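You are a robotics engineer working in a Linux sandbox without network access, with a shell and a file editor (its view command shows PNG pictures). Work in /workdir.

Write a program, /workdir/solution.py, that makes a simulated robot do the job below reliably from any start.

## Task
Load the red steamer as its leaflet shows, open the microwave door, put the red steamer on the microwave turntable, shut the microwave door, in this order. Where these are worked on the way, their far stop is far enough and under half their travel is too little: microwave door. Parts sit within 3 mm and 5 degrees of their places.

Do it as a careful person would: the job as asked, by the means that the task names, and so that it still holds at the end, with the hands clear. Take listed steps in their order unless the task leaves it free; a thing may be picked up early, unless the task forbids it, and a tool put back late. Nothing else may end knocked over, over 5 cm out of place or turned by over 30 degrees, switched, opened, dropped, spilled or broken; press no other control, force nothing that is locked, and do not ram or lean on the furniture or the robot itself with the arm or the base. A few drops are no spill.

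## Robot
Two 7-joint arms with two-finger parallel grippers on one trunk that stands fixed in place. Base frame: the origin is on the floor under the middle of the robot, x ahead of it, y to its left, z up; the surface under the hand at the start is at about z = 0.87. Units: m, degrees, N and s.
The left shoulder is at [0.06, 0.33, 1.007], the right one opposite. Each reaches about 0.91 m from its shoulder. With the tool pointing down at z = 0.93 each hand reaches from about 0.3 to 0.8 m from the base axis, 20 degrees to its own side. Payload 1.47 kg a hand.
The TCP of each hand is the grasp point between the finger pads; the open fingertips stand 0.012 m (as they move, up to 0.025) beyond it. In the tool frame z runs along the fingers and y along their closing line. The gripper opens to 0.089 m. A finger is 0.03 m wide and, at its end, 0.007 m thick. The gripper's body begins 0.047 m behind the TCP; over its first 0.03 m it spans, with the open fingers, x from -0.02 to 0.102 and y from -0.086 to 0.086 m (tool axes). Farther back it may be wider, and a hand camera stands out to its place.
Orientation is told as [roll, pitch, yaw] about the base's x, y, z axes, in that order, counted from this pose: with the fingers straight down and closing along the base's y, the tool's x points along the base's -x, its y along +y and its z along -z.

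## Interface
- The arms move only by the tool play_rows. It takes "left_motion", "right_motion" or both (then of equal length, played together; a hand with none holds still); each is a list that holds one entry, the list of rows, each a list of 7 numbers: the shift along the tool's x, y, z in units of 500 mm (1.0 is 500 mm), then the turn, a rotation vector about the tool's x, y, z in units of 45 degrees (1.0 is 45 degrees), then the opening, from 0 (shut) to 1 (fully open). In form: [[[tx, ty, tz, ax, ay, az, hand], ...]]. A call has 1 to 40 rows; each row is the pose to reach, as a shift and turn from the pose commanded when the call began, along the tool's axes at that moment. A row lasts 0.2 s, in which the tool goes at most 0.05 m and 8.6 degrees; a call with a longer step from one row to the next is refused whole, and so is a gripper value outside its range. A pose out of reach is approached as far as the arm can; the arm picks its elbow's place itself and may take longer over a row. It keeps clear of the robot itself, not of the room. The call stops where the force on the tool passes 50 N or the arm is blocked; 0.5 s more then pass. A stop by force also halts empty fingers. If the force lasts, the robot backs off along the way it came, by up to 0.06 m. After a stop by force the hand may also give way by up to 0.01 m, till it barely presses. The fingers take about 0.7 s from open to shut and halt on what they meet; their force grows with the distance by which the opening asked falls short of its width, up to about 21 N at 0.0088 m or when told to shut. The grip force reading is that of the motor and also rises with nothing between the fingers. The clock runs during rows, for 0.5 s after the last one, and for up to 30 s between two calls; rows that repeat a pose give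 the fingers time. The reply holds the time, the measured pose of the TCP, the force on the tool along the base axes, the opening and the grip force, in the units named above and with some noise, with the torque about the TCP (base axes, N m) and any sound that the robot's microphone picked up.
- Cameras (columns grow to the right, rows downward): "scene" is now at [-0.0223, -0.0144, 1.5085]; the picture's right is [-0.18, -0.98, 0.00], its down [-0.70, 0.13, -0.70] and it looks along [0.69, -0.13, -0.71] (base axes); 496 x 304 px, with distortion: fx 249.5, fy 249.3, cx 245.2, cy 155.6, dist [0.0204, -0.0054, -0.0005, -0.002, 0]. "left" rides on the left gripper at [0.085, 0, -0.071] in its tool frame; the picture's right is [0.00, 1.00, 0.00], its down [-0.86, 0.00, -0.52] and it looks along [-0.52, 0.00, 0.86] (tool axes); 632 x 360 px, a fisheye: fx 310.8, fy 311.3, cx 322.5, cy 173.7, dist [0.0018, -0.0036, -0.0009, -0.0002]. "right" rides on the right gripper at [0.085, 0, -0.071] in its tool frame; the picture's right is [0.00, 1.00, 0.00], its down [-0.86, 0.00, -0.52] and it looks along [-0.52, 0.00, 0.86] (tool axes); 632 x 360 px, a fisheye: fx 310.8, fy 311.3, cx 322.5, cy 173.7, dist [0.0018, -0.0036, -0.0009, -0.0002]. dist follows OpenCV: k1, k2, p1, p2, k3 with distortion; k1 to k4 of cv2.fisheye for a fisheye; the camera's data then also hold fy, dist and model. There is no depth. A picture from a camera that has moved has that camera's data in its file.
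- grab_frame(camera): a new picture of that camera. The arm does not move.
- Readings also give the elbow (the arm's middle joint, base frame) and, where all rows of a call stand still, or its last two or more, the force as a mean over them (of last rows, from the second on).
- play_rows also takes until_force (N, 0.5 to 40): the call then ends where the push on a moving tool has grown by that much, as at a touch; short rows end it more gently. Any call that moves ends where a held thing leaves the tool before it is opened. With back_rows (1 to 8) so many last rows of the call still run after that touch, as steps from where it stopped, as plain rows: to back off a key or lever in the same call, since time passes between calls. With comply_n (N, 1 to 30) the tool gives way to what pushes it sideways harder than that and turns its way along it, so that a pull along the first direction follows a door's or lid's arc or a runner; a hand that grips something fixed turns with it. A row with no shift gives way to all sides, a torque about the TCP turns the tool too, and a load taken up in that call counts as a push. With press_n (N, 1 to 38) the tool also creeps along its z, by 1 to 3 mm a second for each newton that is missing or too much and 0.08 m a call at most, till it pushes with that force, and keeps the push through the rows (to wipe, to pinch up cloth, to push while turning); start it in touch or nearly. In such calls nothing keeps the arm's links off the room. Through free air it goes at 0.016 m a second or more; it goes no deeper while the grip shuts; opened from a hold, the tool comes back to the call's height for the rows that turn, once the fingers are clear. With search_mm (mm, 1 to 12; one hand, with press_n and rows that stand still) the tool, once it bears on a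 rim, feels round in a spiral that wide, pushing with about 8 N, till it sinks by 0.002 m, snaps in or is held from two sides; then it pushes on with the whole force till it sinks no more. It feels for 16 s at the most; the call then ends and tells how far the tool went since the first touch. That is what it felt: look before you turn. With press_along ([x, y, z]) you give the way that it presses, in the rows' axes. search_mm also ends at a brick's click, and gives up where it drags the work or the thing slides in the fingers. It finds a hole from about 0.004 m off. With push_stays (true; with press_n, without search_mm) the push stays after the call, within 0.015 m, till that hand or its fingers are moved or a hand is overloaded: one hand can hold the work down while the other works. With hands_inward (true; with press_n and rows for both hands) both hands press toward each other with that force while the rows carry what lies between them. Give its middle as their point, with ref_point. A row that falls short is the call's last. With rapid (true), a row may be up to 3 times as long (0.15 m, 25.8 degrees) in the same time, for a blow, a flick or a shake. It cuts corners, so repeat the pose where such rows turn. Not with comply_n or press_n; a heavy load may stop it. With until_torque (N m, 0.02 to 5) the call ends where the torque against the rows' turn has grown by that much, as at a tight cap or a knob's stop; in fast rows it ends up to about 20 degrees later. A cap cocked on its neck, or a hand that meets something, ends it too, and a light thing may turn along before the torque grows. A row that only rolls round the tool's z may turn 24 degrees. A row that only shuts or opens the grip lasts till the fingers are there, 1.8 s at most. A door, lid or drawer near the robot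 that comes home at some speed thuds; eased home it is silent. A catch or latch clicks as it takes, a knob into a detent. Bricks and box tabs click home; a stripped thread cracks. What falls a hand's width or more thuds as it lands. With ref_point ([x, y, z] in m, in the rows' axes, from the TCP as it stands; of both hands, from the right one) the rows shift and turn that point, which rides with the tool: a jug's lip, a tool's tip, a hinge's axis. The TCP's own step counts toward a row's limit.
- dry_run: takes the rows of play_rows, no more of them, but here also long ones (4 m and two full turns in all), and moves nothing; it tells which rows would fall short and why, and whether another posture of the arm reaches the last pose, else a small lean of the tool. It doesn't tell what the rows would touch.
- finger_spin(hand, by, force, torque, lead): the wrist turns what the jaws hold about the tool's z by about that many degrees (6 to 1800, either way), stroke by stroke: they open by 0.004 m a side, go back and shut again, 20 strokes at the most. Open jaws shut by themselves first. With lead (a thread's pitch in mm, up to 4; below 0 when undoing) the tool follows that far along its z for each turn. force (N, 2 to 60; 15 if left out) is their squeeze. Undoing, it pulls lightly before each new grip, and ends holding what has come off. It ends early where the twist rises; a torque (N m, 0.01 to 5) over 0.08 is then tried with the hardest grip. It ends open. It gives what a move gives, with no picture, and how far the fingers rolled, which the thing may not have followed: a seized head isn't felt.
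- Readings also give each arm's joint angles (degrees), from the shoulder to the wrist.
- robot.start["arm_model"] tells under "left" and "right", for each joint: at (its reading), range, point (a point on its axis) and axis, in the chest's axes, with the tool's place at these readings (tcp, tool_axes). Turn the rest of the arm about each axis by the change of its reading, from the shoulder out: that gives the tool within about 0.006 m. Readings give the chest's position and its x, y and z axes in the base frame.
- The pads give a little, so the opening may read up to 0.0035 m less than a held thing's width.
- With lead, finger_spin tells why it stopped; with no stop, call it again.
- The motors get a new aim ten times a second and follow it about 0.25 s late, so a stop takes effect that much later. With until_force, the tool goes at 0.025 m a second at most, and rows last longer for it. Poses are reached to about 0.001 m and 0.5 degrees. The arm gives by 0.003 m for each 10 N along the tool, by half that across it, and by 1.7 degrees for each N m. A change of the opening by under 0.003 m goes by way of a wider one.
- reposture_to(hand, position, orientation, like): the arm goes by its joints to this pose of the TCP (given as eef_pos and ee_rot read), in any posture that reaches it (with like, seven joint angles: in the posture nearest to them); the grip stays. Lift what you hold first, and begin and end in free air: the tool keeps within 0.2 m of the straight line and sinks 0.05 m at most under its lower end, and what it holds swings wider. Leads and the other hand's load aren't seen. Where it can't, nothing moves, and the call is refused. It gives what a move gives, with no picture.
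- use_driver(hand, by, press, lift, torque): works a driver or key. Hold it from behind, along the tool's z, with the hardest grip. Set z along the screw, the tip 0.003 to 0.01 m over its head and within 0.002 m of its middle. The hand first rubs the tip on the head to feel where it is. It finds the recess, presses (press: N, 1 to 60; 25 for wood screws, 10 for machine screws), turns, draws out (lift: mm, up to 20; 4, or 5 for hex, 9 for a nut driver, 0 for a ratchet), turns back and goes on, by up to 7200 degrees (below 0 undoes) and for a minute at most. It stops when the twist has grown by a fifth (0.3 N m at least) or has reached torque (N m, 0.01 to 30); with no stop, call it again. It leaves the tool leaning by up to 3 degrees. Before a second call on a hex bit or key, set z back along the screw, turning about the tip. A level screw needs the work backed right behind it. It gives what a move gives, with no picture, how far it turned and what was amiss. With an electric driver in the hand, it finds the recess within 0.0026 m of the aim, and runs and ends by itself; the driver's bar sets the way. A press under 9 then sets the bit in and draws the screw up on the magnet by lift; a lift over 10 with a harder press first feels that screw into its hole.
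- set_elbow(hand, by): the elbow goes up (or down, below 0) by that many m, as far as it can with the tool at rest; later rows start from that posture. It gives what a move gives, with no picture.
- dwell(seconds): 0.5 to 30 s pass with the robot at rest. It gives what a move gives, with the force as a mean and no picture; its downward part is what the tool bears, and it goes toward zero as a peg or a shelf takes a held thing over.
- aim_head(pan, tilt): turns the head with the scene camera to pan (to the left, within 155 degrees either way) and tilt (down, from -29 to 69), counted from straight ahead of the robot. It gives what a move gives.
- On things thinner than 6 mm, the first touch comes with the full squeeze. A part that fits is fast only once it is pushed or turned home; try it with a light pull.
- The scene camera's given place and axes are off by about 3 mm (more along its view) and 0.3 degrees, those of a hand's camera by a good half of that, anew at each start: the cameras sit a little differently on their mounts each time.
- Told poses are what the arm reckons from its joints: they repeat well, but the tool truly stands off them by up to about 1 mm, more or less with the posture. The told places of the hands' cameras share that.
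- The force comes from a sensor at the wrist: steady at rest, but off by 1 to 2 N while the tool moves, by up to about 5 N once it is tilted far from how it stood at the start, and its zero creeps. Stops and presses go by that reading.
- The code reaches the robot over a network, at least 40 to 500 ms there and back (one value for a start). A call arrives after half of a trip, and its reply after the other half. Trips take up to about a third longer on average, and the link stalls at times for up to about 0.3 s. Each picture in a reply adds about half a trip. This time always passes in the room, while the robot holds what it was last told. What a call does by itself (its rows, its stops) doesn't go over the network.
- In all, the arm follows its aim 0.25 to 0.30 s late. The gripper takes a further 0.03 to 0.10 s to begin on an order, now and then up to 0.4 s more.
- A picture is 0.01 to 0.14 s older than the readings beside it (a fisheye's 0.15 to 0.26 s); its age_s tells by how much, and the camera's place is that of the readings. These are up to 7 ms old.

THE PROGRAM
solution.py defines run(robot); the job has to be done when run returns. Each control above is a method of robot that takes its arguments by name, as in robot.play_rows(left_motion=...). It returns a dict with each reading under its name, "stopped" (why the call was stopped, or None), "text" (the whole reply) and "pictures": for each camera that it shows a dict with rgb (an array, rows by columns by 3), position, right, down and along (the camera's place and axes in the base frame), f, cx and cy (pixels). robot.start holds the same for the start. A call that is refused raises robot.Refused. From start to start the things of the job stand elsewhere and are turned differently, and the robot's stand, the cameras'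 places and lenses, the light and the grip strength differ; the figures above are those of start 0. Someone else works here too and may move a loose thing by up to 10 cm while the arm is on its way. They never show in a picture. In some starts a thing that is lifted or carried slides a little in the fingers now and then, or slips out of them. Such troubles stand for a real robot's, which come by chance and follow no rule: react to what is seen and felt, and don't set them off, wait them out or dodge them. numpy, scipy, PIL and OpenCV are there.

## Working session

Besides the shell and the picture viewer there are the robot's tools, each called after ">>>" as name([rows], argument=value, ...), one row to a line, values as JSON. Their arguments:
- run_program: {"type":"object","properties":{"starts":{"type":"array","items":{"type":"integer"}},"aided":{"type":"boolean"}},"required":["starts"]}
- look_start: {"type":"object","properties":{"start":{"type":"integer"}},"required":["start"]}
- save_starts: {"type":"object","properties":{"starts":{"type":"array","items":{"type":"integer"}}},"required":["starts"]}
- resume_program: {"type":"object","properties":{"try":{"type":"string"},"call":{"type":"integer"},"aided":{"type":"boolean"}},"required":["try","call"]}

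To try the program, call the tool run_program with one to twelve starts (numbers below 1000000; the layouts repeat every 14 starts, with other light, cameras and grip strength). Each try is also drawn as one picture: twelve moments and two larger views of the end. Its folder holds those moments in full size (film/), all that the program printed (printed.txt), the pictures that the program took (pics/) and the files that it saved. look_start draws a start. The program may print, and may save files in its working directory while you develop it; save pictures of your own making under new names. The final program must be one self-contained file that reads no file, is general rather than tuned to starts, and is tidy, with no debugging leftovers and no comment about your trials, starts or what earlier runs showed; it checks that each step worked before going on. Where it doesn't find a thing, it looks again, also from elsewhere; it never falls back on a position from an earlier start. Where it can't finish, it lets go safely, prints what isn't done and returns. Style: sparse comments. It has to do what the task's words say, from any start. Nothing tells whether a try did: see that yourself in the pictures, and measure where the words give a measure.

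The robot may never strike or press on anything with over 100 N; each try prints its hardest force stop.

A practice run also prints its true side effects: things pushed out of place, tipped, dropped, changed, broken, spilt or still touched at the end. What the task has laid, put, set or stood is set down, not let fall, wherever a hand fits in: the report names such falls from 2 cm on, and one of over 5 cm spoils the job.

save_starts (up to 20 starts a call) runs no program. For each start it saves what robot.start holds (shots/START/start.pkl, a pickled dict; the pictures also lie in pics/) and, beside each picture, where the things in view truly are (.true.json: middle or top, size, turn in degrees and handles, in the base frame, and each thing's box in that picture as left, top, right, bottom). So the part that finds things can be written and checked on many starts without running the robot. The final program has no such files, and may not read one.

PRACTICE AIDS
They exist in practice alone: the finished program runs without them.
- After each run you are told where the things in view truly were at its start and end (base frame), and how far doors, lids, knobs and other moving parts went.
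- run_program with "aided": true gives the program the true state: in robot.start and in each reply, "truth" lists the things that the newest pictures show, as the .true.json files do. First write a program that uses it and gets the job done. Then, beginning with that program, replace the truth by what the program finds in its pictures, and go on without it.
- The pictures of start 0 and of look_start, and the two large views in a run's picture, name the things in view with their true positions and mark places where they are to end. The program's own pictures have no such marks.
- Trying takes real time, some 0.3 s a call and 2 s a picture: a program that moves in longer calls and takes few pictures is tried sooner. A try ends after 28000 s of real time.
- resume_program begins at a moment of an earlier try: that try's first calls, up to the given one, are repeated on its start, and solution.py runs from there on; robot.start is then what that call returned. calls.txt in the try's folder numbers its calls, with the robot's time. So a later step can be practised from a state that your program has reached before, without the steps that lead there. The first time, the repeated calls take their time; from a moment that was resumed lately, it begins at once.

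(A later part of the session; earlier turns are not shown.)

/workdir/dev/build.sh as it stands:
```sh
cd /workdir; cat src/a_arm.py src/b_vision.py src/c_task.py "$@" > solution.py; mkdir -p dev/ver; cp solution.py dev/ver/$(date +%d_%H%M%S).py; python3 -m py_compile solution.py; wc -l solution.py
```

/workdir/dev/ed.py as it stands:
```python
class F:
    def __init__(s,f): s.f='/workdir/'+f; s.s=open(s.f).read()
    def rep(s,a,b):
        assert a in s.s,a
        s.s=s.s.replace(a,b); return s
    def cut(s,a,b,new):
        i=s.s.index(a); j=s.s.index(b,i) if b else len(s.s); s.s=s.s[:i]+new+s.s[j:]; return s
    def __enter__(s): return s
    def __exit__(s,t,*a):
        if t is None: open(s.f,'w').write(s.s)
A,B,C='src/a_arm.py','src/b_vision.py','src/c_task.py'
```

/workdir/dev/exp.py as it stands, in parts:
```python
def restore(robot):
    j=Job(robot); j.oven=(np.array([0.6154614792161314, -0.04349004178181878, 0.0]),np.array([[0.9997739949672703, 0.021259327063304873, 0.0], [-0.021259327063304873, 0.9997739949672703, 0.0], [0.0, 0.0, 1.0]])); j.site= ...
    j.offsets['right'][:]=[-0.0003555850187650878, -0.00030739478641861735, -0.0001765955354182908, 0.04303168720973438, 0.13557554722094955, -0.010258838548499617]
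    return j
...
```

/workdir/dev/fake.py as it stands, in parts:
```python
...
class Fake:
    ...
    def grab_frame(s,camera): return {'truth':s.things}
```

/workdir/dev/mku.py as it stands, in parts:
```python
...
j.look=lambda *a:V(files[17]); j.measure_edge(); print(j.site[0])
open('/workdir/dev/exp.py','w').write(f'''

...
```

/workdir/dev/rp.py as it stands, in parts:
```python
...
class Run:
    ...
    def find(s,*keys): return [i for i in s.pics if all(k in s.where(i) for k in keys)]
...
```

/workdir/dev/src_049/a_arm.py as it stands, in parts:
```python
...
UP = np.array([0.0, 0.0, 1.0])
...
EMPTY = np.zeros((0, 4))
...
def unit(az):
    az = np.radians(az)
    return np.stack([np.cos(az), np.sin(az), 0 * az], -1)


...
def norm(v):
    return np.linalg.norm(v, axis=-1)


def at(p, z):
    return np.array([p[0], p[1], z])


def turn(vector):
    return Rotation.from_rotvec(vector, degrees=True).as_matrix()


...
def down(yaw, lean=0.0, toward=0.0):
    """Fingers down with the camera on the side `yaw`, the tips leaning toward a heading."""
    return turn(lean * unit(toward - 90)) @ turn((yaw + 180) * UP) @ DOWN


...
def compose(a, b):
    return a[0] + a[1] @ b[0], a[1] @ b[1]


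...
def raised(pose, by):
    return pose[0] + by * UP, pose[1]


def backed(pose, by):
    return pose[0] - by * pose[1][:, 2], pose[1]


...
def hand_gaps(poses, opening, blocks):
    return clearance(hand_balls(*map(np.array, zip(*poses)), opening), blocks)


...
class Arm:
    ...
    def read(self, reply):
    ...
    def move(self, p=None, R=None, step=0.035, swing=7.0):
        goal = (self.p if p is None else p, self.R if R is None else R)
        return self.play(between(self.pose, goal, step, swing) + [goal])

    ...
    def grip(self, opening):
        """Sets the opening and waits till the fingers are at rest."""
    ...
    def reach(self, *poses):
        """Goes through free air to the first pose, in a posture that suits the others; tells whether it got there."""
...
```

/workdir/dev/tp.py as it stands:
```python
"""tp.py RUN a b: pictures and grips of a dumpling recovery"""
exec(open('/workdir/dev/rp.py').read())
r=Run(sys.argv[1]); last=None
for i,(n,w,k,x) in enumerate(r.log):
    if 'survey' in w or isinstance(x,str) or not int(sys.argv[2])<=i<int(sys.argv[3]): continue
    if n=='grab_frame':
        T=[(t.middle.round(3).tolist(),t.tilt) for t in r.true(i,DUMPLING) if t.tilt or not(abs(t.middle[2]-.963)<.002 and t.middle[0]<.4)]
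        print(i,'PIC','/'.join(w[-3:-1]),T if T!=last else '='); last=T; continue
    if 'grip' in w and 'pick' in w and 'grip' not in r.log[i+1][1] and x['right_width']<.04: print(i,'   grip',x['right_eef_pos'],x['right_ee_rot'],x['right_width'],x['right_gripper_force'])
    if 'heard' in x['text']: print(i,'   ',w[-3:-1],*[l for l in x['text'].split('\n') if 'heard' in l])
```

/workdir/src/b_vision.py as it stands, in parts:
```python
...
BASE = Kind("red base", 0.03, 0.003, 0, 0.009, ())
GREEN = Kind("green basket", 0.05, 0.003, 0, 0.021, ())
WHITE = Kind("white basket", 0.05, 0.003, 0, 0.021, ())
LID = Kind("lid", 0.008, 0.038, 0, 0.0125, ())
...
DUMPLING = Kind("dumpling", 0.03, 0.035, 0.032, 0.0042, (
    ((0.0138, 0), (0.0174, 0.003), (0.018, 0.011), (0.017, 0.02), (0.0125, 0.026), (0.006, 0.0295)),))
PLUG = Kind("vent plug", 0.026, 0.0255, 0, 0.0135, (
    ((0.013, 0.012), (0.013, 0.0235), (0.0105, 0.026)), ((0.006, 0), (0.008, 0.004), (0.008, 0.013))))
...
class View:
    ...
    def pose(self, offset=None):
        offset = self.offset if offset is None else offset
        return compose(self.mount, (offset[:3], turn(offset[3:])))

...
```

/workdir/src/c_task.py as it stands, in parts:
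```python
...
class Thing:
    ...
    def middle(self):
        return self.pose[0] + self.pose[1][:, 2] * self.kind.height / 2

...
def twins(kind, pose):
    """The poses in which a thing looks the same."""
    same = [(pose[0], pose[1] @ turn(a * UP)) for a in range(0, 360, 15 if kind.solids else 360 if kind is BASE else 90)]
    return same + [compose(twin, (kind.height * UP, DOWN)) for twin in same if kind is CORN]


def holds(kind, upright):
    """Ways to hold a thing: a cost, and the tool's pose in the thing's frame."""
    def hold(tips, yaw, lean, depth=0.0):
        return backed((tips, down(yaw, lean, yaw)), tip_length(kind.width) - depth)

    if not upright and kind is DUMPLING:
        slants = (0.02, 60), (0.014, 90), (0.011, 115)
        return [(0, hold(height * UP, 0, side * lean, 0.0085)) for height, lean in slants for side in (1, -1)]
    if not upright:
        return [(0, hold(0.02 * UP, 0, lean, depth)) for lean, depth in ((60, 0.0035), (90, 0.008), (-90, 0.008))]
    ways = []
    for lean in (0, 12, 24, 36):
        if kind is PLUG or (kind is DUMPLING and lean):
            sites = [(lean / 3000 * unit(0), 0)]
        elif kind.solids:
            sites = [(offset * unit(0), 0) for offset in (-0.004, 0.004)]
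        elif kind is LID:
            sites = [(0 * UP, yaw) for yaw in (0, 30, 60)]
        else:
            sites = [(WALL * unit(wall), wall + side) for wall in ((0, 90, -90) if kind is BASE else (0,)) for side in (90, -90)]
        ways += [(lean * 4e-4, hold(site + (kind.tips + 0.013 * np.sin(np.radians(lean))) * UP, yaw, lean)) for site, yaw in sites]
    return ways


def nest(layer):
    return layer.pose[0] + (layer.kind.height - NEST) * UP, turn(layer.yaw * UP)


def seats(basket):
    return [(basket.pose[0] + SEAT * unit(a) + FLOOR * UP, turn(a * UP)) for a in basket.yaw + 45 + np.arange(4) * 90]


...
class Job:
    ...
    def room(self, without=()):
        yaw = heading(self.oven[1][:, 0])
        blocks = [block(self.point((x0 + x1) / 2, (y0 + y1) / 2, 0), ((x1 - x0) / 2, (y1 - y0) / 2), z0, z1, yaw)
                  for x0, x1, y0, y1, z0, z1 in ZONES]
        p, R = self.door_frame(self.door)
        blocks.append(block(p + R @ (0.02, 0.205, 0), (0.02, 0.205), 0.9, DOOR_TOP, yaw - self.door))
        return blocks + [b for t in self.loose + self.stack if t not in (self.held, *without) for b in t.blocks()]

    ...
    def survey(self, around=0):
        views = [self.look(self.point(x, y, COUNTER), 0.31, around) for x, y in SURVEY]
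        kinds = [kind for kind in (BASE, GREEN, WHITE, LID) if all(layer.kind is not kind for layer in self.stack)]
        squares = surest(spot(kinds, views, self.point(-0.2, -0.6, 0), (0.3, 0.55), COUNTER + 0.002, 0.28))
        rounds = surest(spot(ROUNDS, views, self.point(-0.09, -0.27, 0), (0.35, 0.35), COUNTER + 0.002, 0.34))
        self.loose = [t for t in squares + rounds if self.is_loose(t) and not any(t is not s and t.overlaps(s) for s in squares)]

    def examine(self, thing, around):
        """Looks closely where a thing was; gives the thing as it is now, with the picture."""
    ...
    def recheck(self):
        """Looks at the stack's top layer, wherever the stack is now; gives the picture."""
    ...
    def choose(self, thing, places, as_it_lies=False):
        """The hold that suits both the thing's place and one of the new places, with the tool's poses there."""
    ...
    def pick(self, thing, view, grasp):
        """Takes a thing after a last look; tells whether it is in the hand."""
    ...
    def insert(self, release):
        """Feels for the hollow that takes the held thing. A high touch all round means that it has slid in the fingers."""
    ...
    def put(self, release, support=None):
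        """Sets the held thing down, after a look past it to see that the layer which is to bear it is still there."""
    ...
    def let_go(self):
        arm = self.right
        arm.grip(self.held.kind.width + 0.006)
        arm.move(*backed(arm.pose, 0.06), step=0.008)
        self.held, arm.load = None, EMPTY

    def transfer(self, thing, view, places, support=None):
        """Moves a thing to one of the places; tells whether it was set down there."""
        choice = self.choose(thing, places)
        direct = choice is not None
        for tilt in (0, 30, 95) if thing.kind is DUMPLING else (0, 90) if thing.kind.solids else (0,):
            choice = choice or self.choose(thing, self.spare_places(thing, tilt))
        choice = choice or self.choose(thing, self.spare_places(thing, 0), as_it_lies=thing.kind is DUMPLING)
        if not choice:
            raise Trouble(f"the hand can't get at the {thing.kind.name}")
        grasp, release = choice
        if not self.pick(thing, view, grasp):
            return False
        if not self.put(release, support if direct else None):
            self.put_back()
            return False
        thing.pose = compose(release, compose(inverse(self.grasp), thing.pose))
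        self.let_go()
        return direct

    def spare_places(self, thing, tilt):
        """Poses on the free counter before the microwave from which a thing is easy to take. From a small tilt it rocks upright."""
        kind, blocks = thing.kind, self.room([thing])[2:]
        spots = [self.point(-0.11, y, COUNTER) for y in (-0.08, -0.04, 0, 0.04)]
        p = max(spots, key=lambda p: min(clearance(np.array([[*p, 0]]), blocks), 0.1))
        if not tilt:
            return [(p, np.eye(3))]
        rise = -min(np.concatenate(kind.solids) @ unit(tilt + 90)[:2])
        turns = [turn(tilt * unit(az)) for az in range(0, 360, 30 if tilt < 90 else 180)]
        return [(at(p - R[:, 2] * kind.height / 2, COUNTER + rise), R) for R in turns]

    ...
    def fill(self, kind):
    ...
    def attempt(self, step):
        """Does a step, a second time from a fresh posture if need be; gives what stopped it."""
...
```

```bash
cd /workdir && export OMP_NUM_THREADS=1 && python3 dev/tp.py 056_start222 0 114; cat > dev/body_topple.py <<'E'
def run(robot):
    j=restore(robot); A=j.right; A.opening=.032
    b=Thing(BASE,j.site); g=Thing(GREEN,nest(b)); w=Thing(WHITE,nest(g))
    j.stack=[b,g,w]; j.loose=[Thing(LID,(np.array([.315,-.899,.884]),np.eye(3))),Thing(PLUG,(np.array([.503,-.122,.87]),np.eye(3)))]
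    def state():
        r=robot.grab_frame(camera='right'); S=[(t['centre'],t['tilt']) for t in r['truth'] if t['name']=='dumpling' and (t['tilt'] or t['centre'][2]<.95)]; print(S,len(robot.log)); return S
    for n,(x,y,z,az,lean,wall) in enumerate(SPOTS):
        for da in (0,30,-30,60,-60,90,-90):
            R=down(az+da,lean,az+da); pose=backed((np.array([x,y,z]),R),.014)
            if A.reach(raised(pose,.05),pose): break
        A.move(*pose,step=.01); A.grip(.05); A.move(*backed(pose,.06),step=.01)
        S=state()
        if wall:
            t=Thing(DUMPLING,(np.array(S[0][0])-.015*UP,np.eye(3))); j.loose.insert(0,t); t,view=j.examine(t,0)
            g,rel=j.choose(t,[(np.array([*wall,.87]),np.eye(3))],as_it_lies=True); print('picked',j.pick(t,view,g))
            if j.held:
                j.put(rel); j.let_go(); state()
            j.loose.remove(t)
        e=j.attempt(lambda: j.fill(DUMPLING)); print(e,len(robot.log))
        if e or n==len(SPOTS)-1: return
        view=j.recheck(); t=min(j.stack[3:],key=lambda t:norm(t.middle-(.26,-.28,.96))); g,_=j.choose(t,j.spare_places(t,0)); assert j.pick(t,view,g)
        A.move(*raised(A.pose,.09),step=.012); j.stack.remove(t); j.held=None; A.load=EMPTY
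SPOTS=[(.56,-.3,.902,60,66,(.389,-.345)),(.56,-.3,.902,120,64,(.389,-.30)),(.268,-.283,1.02,0,60,None),(.28,-.29,1.025,40,50,None)]
E
python3 dev/mku.py 049_start222 dev/body_topple.py && sh dev/build.sh dev/exp.py
```

```text
5 PIC  [([0.425, -0.355, 0.876], 152)]
8 PIC recheck/look =
28 PIC examine/look =
35 PIC transfer/pick =
40    grip [0.4304, -0.3538, 0.8995] [-0.1, -0.1, -179.9] 0.0332 1.9
52 PIC recheck/look [([0.505, -0.003, 0.876], 152)]
54 PIC examine/look =
61 PIC transfer/pick =
66    grip [0.4924, 0.0047, 0.8954] [-0.3, 62.1, 171.5] 0.0332 2.7
83 PIC recheck/look [([0.501, -0.002, 0.885], 0)]
85 PIC examine/look =
91 PIC transfer/pick =
96    grip [0.5042, 0.0013, 0.8992] [-0.3, 0.4, -135.3] 0.0324 1.1
100 PIC put/still_there [([0.264, -0.279, 1.038], 1)]
112 PIC recheck/look []
0.9616963064295485 [-0.0004 -0.0003 -0.0002  0.043   0.1356 -0.0103]
0.6868085106382978
[ 0.2963 -0.3126  0.87  ]
1577 solution.py
```

>>> resume_program(try="049_start222", call=371, aided=true)

```text
start 222: the program ran to its end; ended at 700 s after 66 calls; force stops 0; side effects: none; picture: runs/057_start222/film.png
truly, at the start (base frame, m): red steamer middle [0.314, -0.352, 0.885], turned -99.0 degrees; green steamer basket middle [0.302, -0.559, 0.899], turned -88.0 degrees; corn piece middle [0.707, -0.322, 0.886], turned -38.0 degrees; corn piece middle [0.615, -0.294, 0.89], turned -90.0 degrees; corn piece middle [0.615, -0.355, 0.89], turned -90.0 degrees; corn piece middle [0.615, -0.416, 0.89], turned -90.0 degrees; white steamer basket middle [0.308, -0.729, 0.899], turned -88.0 degrees; dumpling middle [0.555, -0.233, 0.889], turned -90.0 degrees; dumpling middle [0.722, -0.427, 0.885], turned 91.0 degrees; dumpling middle [0.555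, -0.355, 0.889], turned -90.0 degrees; dumpling middle [0.555, -0.416, 0.889], turned -90.0 degrees; red steamer lid middle [0.315, -0.899, 0.888], turned -88.0 degrees; white vent plug middle [0.43, -0.336, 0.883], turned 72.0 degrees; microwave door middle [0.638, 0.154, 1.039], turned to 0.0 degrees (shut 0.0, open 100.0); power level key middle [0.615, -0.08, 1.096], slid to -0.0 (shut 0.0, open 0.001); one key middle [0.615, -0.066, 1.076], slid to -0.0 (shut 0.0, open 0.001)
truly, at the end (base frame, m): red steamer middle [0.296, -0.291, 0.885], turned -180.0 degrees; green steamer basket middle [0.296, -0.312, 0.919], turned 1.0 degrees; white steamer basket middle [0.296, -0.312, 0.963], turned 1.0 degrees; dumpling middle [0.389, -0.348, 0.885], turned -141.0 degrees; dumpling middle [0.33, -0.345, 0.963], turned 61.0 degrees; dumpling middle [0.328, -0.28, 0.963], turned -44.0 degrees; dumpling middle [0.264, -0.345, 0.963], turned -84.0 degrees; red steamer lid middle [0.315, -0.899, 0.888], turned -88.0 degrees; white vent plug middle [0.503, -0.122, 0.883], turned 21.0 degrees; microwave door middle [0.638, 0.154, 1.039], turned to 0.0 degrees (shut 0.0, open 100.0); long steamer tray middle [0.308, -0.729, 0.876], turned -88.0 degrees; mug middle [0.53, -0.54, 0.917], turned -125.0 degrees; mug middle [0.545, -0.68, 0.917], turned 160.0 degrees
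truly, parts that move: microwave door turns from 0 (shut) to 100 (open) degrees: 0 at the start, 0 to 0 on the way, 0 at the end; power level key slides from 0 (shut) to 1 (open) mm: -0 at the start, -0 to -0 on the way, -0 at the end; one key slides from 0 (shut) to 1 (open) mm: -0 at the start, -0 to -0 on the way, -0 at the end; hot drink key slides from 0 (shut) to 1 (open) mm: -0 at the start, -0 to -0 on the way, -0 at the end; defrost key slides from 0 (shut) to 1 (open) mm: -0 at the start, -0 to -0 on the way, -0 at the end; start key slides from 0 (shut) to 1 (open) mm: -0 at the start, -0 to -0 on the way, -0 at the end; stop key slides from 0 (shut) to 1 (open) mm: -0 at the start, -0 to -0 on the way, -0 at the end; reheat key slides from 0 (shut) to 1 (open) mm: -0 at the start, -0 to -0 on the way, -0 at the end
[([0.572, -0.339, 0.889], 152)] 5
picked True
[([0.389, -0.348, 0.885], 152)] 32
the hand can't get at the dumpling 66
```

```bash
cd /workdir && export OMP_NUM_THREADS=1 && python3 dev/tp.py 057_start222 30 114; cat > /tmp/t4.py <<'E'
exec(open('/workdir/dev/rp.py').read())
exec(open('/workdir/dev/exp.py').read().split('def run')[0])
r=Run('057_start222'); r.job=j=restore(r)
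b=Thing(BASE,j.site); g=Thing(GREEN,nest(b)); w=Thing(WHITE,nest(g)); j.stack=[b,g,w]
I=r.find('survey')[:8]; it=iter(I); j.look=lambda *a:r.view(next(it)); j.survey(); print([(t.kind.name,t.middle.round(3).tolist()) for t in j.loose])
for i in r.find('fill','examine'):
    j.look=lambda *a:r.view(i); t,v=j.examine([t for t in j.loose if t.kind is DUMPLING][0],0); print(i,[(t.kind.name,t.middle.round(3).tolist(),t.pose[1][:,2].round(2).tolist()) for t in j.loose])
    if t: print(j.choose(t,j.spare_places(t,0),True))
E
python3 /tmp/t4.py
```

```text
31 PIC  [([0.389, -0.348, 0.876], 152)]
36 PIC recheck/look =
56 PIC examine/look =
60 PIC recheck/look =
63 PIC examine/look =
[('lid', [0.317, -0.899, 0.876]), ('vent plug', [0.504, -0.122, 0.885]), ('dumpling', [0.393, -0.345, 0.887]), ('dumpling', [0.232, -0.341, 0.887])]
56 [('dumpling', [0.39, -0.347, 0.888], [-0.16, -0.44, -0.88]), ('lid', [0.317, -0.899, 0.876], [0.0, 0.0, 1.0]), ('vent plug', [0.504, -0.122, 0.885], [0.0, 0.0, 1.0]), ('dumpling', [0.232, -0.341, 0.887], [0.0, 0.0, 1.0])]
((array([ 0.3913, -0.347 ,  0.904 ]), array([[-0.9781,  0.    , -0.2079],
       [ 0.    ,  1.    ,  0.    ],
       [ 0.2079, -0.    , -0.9781]])), (array([ 0.5054, -0.0017,  0.901 ]), array([[ 0.8471,  0.5   ,  0.1801],
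       [ 0.4891, -0.866 ,  0.104 ],
       [ 0.2079, -0.    , -0.9781]])))
63 [('dumpling', [0.391, -0.347, 0.888], [-0.17, -0.44, -0.88]), ('lid', [0.317, -0.899, 0.876], [0.0, 0.0, 1.0]), ('vent plug', [0.504, -0.122, 0.885], [0.0, 0.0, 1.0]), ('dumpling', [0.232, -0.341, 0.887], [0.0, 0.0, 1.0])]
((array([ 0.3917, -0.3468,  0.904 ]), array([[-0.9781,  0.    , -0.2079],
       [ 0.    ,  1.    ,  0.    ],
       [ 0.2079, -0.    , -0.9781]])), (array([ 0.5054, -0.0017,  0.901 ]), array([[ 0.8471,  0.5   ,  0.1801],
       [ 0.4891, -0.866 ,  0.104 ],
       [ 0.2079, -0.    , -0.9781]])))
```

```bash
cd /workdir && export OMP_NUM_THREADS=1 && cat > /tmp/t4.py <<'E'
exec(open('/workdir/dev/rp.py').read())
exec(open('/workdir/dev/exp.py').read().split('def run')[0])
r=Run('057_start222'); j=restore(r)
b=Thing(BASE,j.site); g=Thing(GREEN,nest(b)); w=Thing(WHITE,nest(g)); j.stack=[b,g,w]
j.loose=[Thing(LID,(np.array([.315,-.899,.884]),np.eye(3))),Thing(PLUG,(np.array([.503,-.122,.87]),np.eye(3)))]
k=min(i for i,l in enumerate(r.log) if 'fill' in l[1]); r.i=k; j.right.read(r.log[k-2][3]); j.right.opening=.041
try: j.fill(DUMPLING)
except Exception as e: print(repr(e),r.i)
print([(t.kind.name,t.middle.round(4).tolist(),t.pose[1][:,2].round(2).tolist()) for t in j.loose+j.stack])
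t=j.loose[0]; st=Thing(DUMPLING,(t.middle-.015*UP,np.eye(3)))
for cost,hold in holds(DUMPLING,True):
    tools=[compose(tw,hold) for tw in twins(DUMPLING,st.pose)]
    print(cost,max(min(hand_gaps([backed(x,by) for by in (0,.03,.06)],.049,j.room([t])[2:])) for x in tools))
E
python3 /tmp/t4.py
```

```text
Trouble("the hand can't get at the dumpling") 57
[('dumpling', [0.3902, -0.347, 0.888], [-0.16, -0.44, -0.88]), ('lid', [0.3168, -0.8991, 0.876], [0.0, 0.0, 1.0]), ('vent plug', [0.5037, -0.1215, 0.885], [0.0, 0.0, 1.0]), ('dumpling', [0.2317, -0.3405, 0.887], [0.0, 0.0, 1.0]), ('red base', [0.2971, -0.3111, 0.885], [0.0, 0.0, 1.0]), ('green basket', [0.2971, -0.3111, 0.919], [0.0, 0.0, 1.0]), ('white basket', [0.2971, -0.3111, 0.963], [0.0, 0.0, 1.0]), ('dumpling', [0.3306, -0.3437, 0.963], [0.0, 0.0, 1.0]), ('dumpling', [0.3291, -0.2792, 0.963], [0.0, 0.0, 1.0]), ('dumpling', [0.2653, -0.344, 0.963], [0.0, 0.0, 1.0])]
0.0 -0.00995182908063572
0.0 -0.01117500000000008
0.0048000000000000004 -0.004860118348105482
0.009600000000000001 0.00177514383687057
0.014400000000000001 0.0001233665529977489
```

```bash
cd /workdir && export OMP_NUM_THREADS=1 && python3 - <<'E'
exec(open('/workdir/dev/ed.py').read())
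with F(C) as f:
    f.rep('''    ways = []
    for lean in (0, 12, 24, 36):''','''    ways = [(0.025, hold((kind.tips + 0.003) * UP, 0, -16))] if kind.solids else []  # fits beside a wall
    for lean in (0, 12, 24, 36):''')
E
cat >> /tmp/t4.py <<'E'
for x in (.3902,.385):
  for y in (-.26,-.31,-.347,-.38):
    t.pose=(t.pose[0]+[x-t.middle[0],y-t.middle[1],0],t.pose[1]); u=Thing(DUMPLING,(A_([x,y,.872]),np.eye(3))); j.loose[0]=u; a=j.choose(u,seats(w)[1:2]); j.loose[0]=t
    print(x,y,a is not None,j.choose(t,j.spare_places(t,0),True) is not None)
E
python3 /tmp/t4.py 2>&1 | tail -9; sh dev/build.sh dev/exp.py
```

```text
0.014400000000000001 0.0001233665529977489
0.3902 -0.26 False True
0.3902 -0.31 False True
0.3902 -0.347 False True
0.3902 -0.38 False True
0.385 -0.26 False True
0.385 -0.31 False True
0.385 -0.347 False True
0.385 -0.38 False True
1577 solution.py
```

>>> resume_program(try="049_start222", call=371, aided=true)

```text
start 222: the program ran to its end; ended at 1613 s after 622 calls; force stops 0; side effects: none; picture: runs/058_start222/film.png
truly, at the start (base frame, m): red steamer middle [0.314, -0.352, 0.885], turned -99.0 degrees; green steamer basket middle [0.302, -0.559, 0.899], turned -88.0 degrees; corn piece middle [0.707, -0.322, 0.886], turned -38.0 degrees; corn piece middle [0.615, -0.294, 0.89], turned -90.0 degrees; corn piece middle [0.615, -0.355, 0.89], turned -90.0 degrees; corn piece middle [0.615, -0.416, 0.89], turned -90.0 degrees; white steamer basket middle [0.308, -0.729, 0.899], turned -88.0 degrees; dumpling middle [0.555, -0.233, 0.889], turned -90.0 degrees; dumpling middle [0.722, -0.427, 0.885], turned 91.0 degrees; dumpling middle [0.555, -0.355, 0.889], turned -90.0 degrees; dumpling middle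 [0.555, -0.416, 0.889], turned -90.0 degrees; red steamer lid middle [0.315, -0.899, 0.888], turned -88.0 degrees; white vent plug middle [0.43, -0.336, 0.883], turned 72.0 degrees; microwave door middle [0.638, 0.154, 1.039], turned to 0.0 degrees (shut 0.0, open 100.0); power level key middle [0.615, -0.08, 1.096], slid to -0.0 (shut 0.0, open 0.001); one key middle [0.615, -0.066, 1.076], slid to -0.0 (shut 0.0, open 0.001)
truly, at the end (base frame, m): red steamer middle [0.296, -0.291, 0.885], turned -180.0 degrees; green steamer basket middle [0.296, -0.312, 0.919], turned 1.0 degrees; white steamer basket middle [0.297, -0.311, 0.963], turned 1.0 degrees; dumpling middle [0.257, -0.273, 0.964], turned 72.0 degrees; dumpling middle [0.33, -0.344, 0.963], turned 61.0 degrees; dumpling middle [0.329, -0.279, 0.963], turned -44.0 degrees; dumpling middle [0.265, -0.344, 0.963], turned -85.0 degrees; red steamer lid middle [0.315, -0.899, 0.888], turned -88.0 degrees; white vent plug middle [0.503, -0.122, 0.883], turned 21.0 degrees; microwave door middle [0.638, 0.154, 1.039], turned to 0.0 degrees (shut 0.0, open 100.0); long steamer tray middle [0.308, -0.729, 0.876], turned -88.0 degrees; mug middle [0.53, -0.54, 0.917], turned -125.0 degrees; mug middle [0.545, -0.68, 0.917], turned 160.0 degrees
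truly, parts that move: microwave door turns from 0 (shut) to 100 (open) degrees: 0 at the start, 0 to 0 on the way, 0 at the end; power level key slides from 0 (shut) to 1 (open) mm: -0 at the start, -0 to -0 on the way, -0 at the end; one key slides from 0 (shut) to 1 (open) mm: -0 at the start, -0 to -0 on the way, -0 at the end; hot drink key slides from 0 (shut) to 1 (open) mm: -0 at the start, -0 to -0 on the way, -0 at the end; defrost key slides from 0 (shut) to 1 (open) mm: -0 at the start, -0 to -0 on the way, -0 at the end; start key slides from 0 (shut) to 1 (open) mm: -0 at the start, -0 to -0 on the way, -0 at the end; stop key slides from 0 (shut) to 1 (open) mm: -0 at the start, -0 to -0 on the way, -0 at the end; reheat key slides from 0 (shut) to 1 (open) mm: -0 at the start, -0 to -0 on the way, -0 at the end
[([0.573, -0.338, 0.889], 152)] 5
picked True
[([0.39, -0.349, 0.885], 152)] 30
None 402
[([0.569, -0.317, 0.89], 118)] 421
picked True
[([0.387, -0.303, 0.886], 115)] 447
None 590
[([0.257, -0.273, 0.964], 115)] 611
the hand can't get at the dumpling 622
```

```bash
cd /workdir && export OMP_NUM_THREADS=1; python3 dev/tp.py 058_start222 30 700 | grep -v "PIC transfer/pick =\|examine/look ="
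```

```text
34 PIC recheck/look [([0.39, -0.349, 0.876], 152)]
65    grip [0.3977, -0.3477, 0.902] [0.0, -16.0, 179.9] 0.0332 2.5
79 PIC recheck/look [([0.508, -0.004, 0.876], 152)]
91    grip [0.5054, -0.0046, 0.8996] [0.2, -0.3, -135.0] 0.0332 2.1
103 PIC recheck/look [([0.507, -0.004, 0.876], 152)]
116    grip [0.505, -0.0056, 0.8993] [0.4, 0.3, -135.3] 0.0332 2.1
129 PIC recheck/look [([0.506, -0.003, 0.876], 152)]
142    grip [0.5031, -0.0041, 0.9015] [0.2, 0.1, -135.1] 0.0332 2.5
156 PIC recheck/look [([0.508, -0.004, 0.876], 152)]
169    grip [0.505, -0.0059, 0.8998] [0.0, -0.5, -135.0] 0.0328 2.8
182 PIC recheck/look [([0.507, -0.004, 0.876], 152)]
195    grip [0.504, -0.0053, 0.8996] [-0.2, 0.5, -134.9] 0.0332 2.3
207 PIC recheck/look [([0.508, -0.003, 0.876], 152)]
220    grip [0.5065, -0.0048, 0.8995] [-0.3, -0.1, -135.4] 0.0328 2.1
233 PIC recheck/look [([0.506, -0.005, 0.876], 152)]
247    grip [0.5035, -0.0062, 0.8997] [-0.2, 0.0, -135.1] 0.0328 2.3
260 PIC recheck/look [([0.508, -0.003, 0.876], 152)]
273    grip [0.5051, -0.0043, 0.899] [0.1, -0.1, -135.0] 0.0332 1.9
286 PIC recheck/look [([0.507, -0.004, 0.876], 152)]
299    grip [0.5042, -0.005, 0.8991] [0.4, 0.1, -135.2] 0.0332 1.8
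312 PIC recheck/look [([0.508, -0.004, 0.876], 152)]
324    grip [0.5056, -0.0045, 0.9008] [0.0, -0.1, -134.6] 0.0332 2.3
346 PIC recheck/look [([0.522, 0.002, 0.878], 97)]
358    grip [0.5066, 0.0015, 0.9018] [0.0, 35.0, -172.9] 0.0324 1.4
372 PIC recheck/look [([0.508, -0.003, 0.885], 0)]
386    grip [0.5108, 0.0027, 0.9006] [0.1, -0.2, -119.9] 0.0328 2.0
390 PIC put/still_there [([0.262, -0.278, 1.036], 0)]
401 PIC recheck/look []
403 PIC recheck/look =
409 PIC pick =
414    grip [0.2665, -0.2805, 0.9783] [0.0, -0.2, 135.2] 0.0328 1.4
420 PIC  [([0.569, -0.317, 0.882], 118)]
430 PIC pick =
434    grip [0.5772, -0.3156, 0.9067] [0.0, -15.9, 179.8] 0.0332 2.9
446 PIC  [([0.387, -0.303, 0.878], 115)]
450 PIC recheck/look =
488    grip [0.3956, -0.3014, 0.9024] [0.1, -16.3, -179.9] 0.0332 2.5
503 PIC recheck/look [([0.509, -0.005, 0.878], 115)]
517    grip [0.5086, -0.0043, 0.9036] [0.1, 6.9, 21.1] 0.0328 1.5
531 PIC recheck/look [([0.511, -0.001, 0.878], 93)]
545    grip [0.5122, -0.0149, 0.8999] [0.3, 35.2, -84.9] 0.0324 1.8
560 PIC recheck/look [([0.506, -0.002, 0.885], 0)]
574    grip [0.5082, 0.0019, 0.9005] [0.2, -0.4, -120.0] 0.0328 1.3
578 PIC put/still_there [([0.264, -0.28, 1.036], 1)]
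589 PIC recheck/look []
591 PIC recheck/look =
597 PIC pick =
602    grip [0.2668, -0.2821, 0.9782] [-0.1, -0.2, 135.0] 0.0328 1.6
610 PIC  [([0.257, -0.273, 0.956], 115)]
615 PIC recheck/look =
619 PIC recheck/look =
```

```bash
cd /workdir && export OMP_NUM_THREADS=1 && python3 - <<'E'
exec(open('/workdir/dev/ed.py').read())
with F(C) as f:
    f.rep("slants = (0.02, 60), (0.014, 90), (0.011, 115)","slants = (0.02, 60), (0.014, 90), (0.011, 115), (0.011, 150)")
    f.rep("for tilt in (0, 30, 95) if","for tilt in (0, 30, 95, 152) if")
    f.rep("        turns = [turn(tilt * unit(az)) for az in range(0, 360, 30 if tilt < 90 else 180)]\n",
          "        hinges = range(0, 360, 30) if tilt < 90 else (-90, -60) if kind is DUMPLING else (0, 180)\n        turns = [turn(tilt * unit(az)) for az in hinges]\n")
    f.rep('''    ways = [(0.025, hold((kind.tips + 0.003) * UP, 0, -16))] if kind.solids else []  # fits beside a wall
''','''    by_wall, in_corner = hold((kind.tips + 0.003) * UP, 0, -16), hold(np.array([0.011, 0, kind.tips]), 0, 0)
    ways = [(0.025, by_wall), (0.03, in_corner)] if kind.solids else []
''')
E
cat > /tmp/t4.py <<'E'
exec(open('/workdir/dev/rp.py').read())
exec(open('/workdir/dev/exp.py').read().split('def run')[0])
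r=Run('058_start222'); r.job=j=restore(r); r.state(615)
b=Thing(BASE,j.site); g=Thing(GREEN,nest(b)); w=Thing(WHITE,nest(g)); S=seats(w); free=min(S,key=lambda s:norm(s[0]-(.26,-.28,.95)))
rest=[b,g,w]+[Thing(DUMPLING,s) for s in S if s is not free]
L=[Thing(LID,(np.array([.315,-.899,.884]),np.eye(3))),Thing(PLUG,(np.array([.503,-.122,.87]),np.eye(3)))]
j.loose=L
for dy in (48,42,36,30,20,10,0):
    row=''
    for dx in (48,42,36,30,20,10,0):
        t=Thing(DUMPLING,(at(w.middle,.949)+A_([-dx,dy,0])/1000,np.eye(3))); j.stack=rest+[t]
        row+=' o' if any(norm((t.middle-u.middle)[:2])<.036 for u in rest[3:]) else ' Y' if j.choose(t,j.spare_places(t,0)) else ' -'
    print(dy,row)
j.stack=rest
for off in ((0,0),(.05,.15),(0,-.1)):
  o=A_([*off,0]); keep=j.oven; j.oven=(keep[0]+o,keep[1]); j.stack=[Thing(t.kind,(t.pose[0]+o,t.pose[1])) for t in rest]
  for tilt in (95,122,152):
    row=[]
    for az in (-90,-60,0,60,90,150):
        t=Thing(DUMPLING,backed((A_([.507,-.004,.888])+o,turn(tilt*unit(az))),.015)); j.loose=[Thing(u.kind,(u.pose[0]+o,u.pose[1])) for u in L]+[t]
        row.append(next((k for k in (0,30,95,152) if j.choose(t,j.spare_places(t,k))),None))
    print(off,tilt,row)
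  j.oven=keep
E
time python3 /tmp/t4.py
```

```text
48  - - - - - - -
42  - - - Y Y - o
36  - - Y Y Y Y o
30  - Y Y Y Y Y o
20  - Y Y Y Y Y o
10  - - Y Y Y Y Y
0  - o o o o Y -
(0, 0) 95 [0, 0, 0, 30, 30, 30]
(0, 0) 122 [0, 0, 30, 152, 152, 152]
(0, 0) 152 [30, 30, 152, 152, 152, 152]
(0.05, 0.15) 95 [0, 0, 0, 152, 152, 152]
(0.05, 0.15) 122 [0, 0, 30, 152, 152, 152]
(0.05, 0.15) 152 [30, 30, 152, 152, 152, None]
(0, -0.1) 95 [0, 0, 0, 30, 30, 30]
(0, -0.1) 122 [0, 0, 30, 152, 152, 152]
(0, -0.1) 152 [30, 30, 152, 152, 152, 152]
real	0m29.916s
user	0m28.162s
sys	0m0.148s
```

```bash
cd /workdir && ls && ls dev && cat dev/build.sh && wc -l src/*.py
```

```text
__pycache__
dev
pics
runs
shots
solution.py
src
start0
base.py
baskets.py
body_topple.py
build.sh
cal144.py
cal145.py
carry.py
dbg.py
dh.py
ds.py
ds2.py
ds3.py
dump.py
e1.py
e10.py
e11.py
e12.py
e13.py
e14.py
e15.py
e16.py
e17.py
e18.py
e19.py
e2.py
e20.py
e3.py
e4.py
e5.py
e6.py
e7.py
e8.py
e9.py
ed.py
ev.py
exp.py
exp_222.py
fake.py
final.py
final_045.py
final_049.py
flip.py
g.py
gl.py
lay.py
ld.py
loss.py
meas.py
mism.py
mk.py
mku.py
mont.py
moves.py
mv.py
pickerr.py
place.py
putchk.py
reg.py
rp.py
seatv.py
sig.py
sim.py
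sim2.py
sim3.py
sim4.py
slide.py
src_040
src_047
src_049
story.py
t.py
t2.py
t3.py
t4.py
t5.py
tp.py
tr.py
v
ver
vis.py
vt.py
wheel.py
wrap.py
cd /workdir; cat src/a_arm.py src/b_vision.py src/c_task.py "$@" > solution.py; mkdir -p dev/ver; cp solution.py dev/ver/$(date +%d_%H%M%S).py; python3 -m py_compile solution.py; wc -l solution.py
  388 src/a_arm.py
  293 src/b_vision.py
  849 src/c_task.py
 1530 total
```

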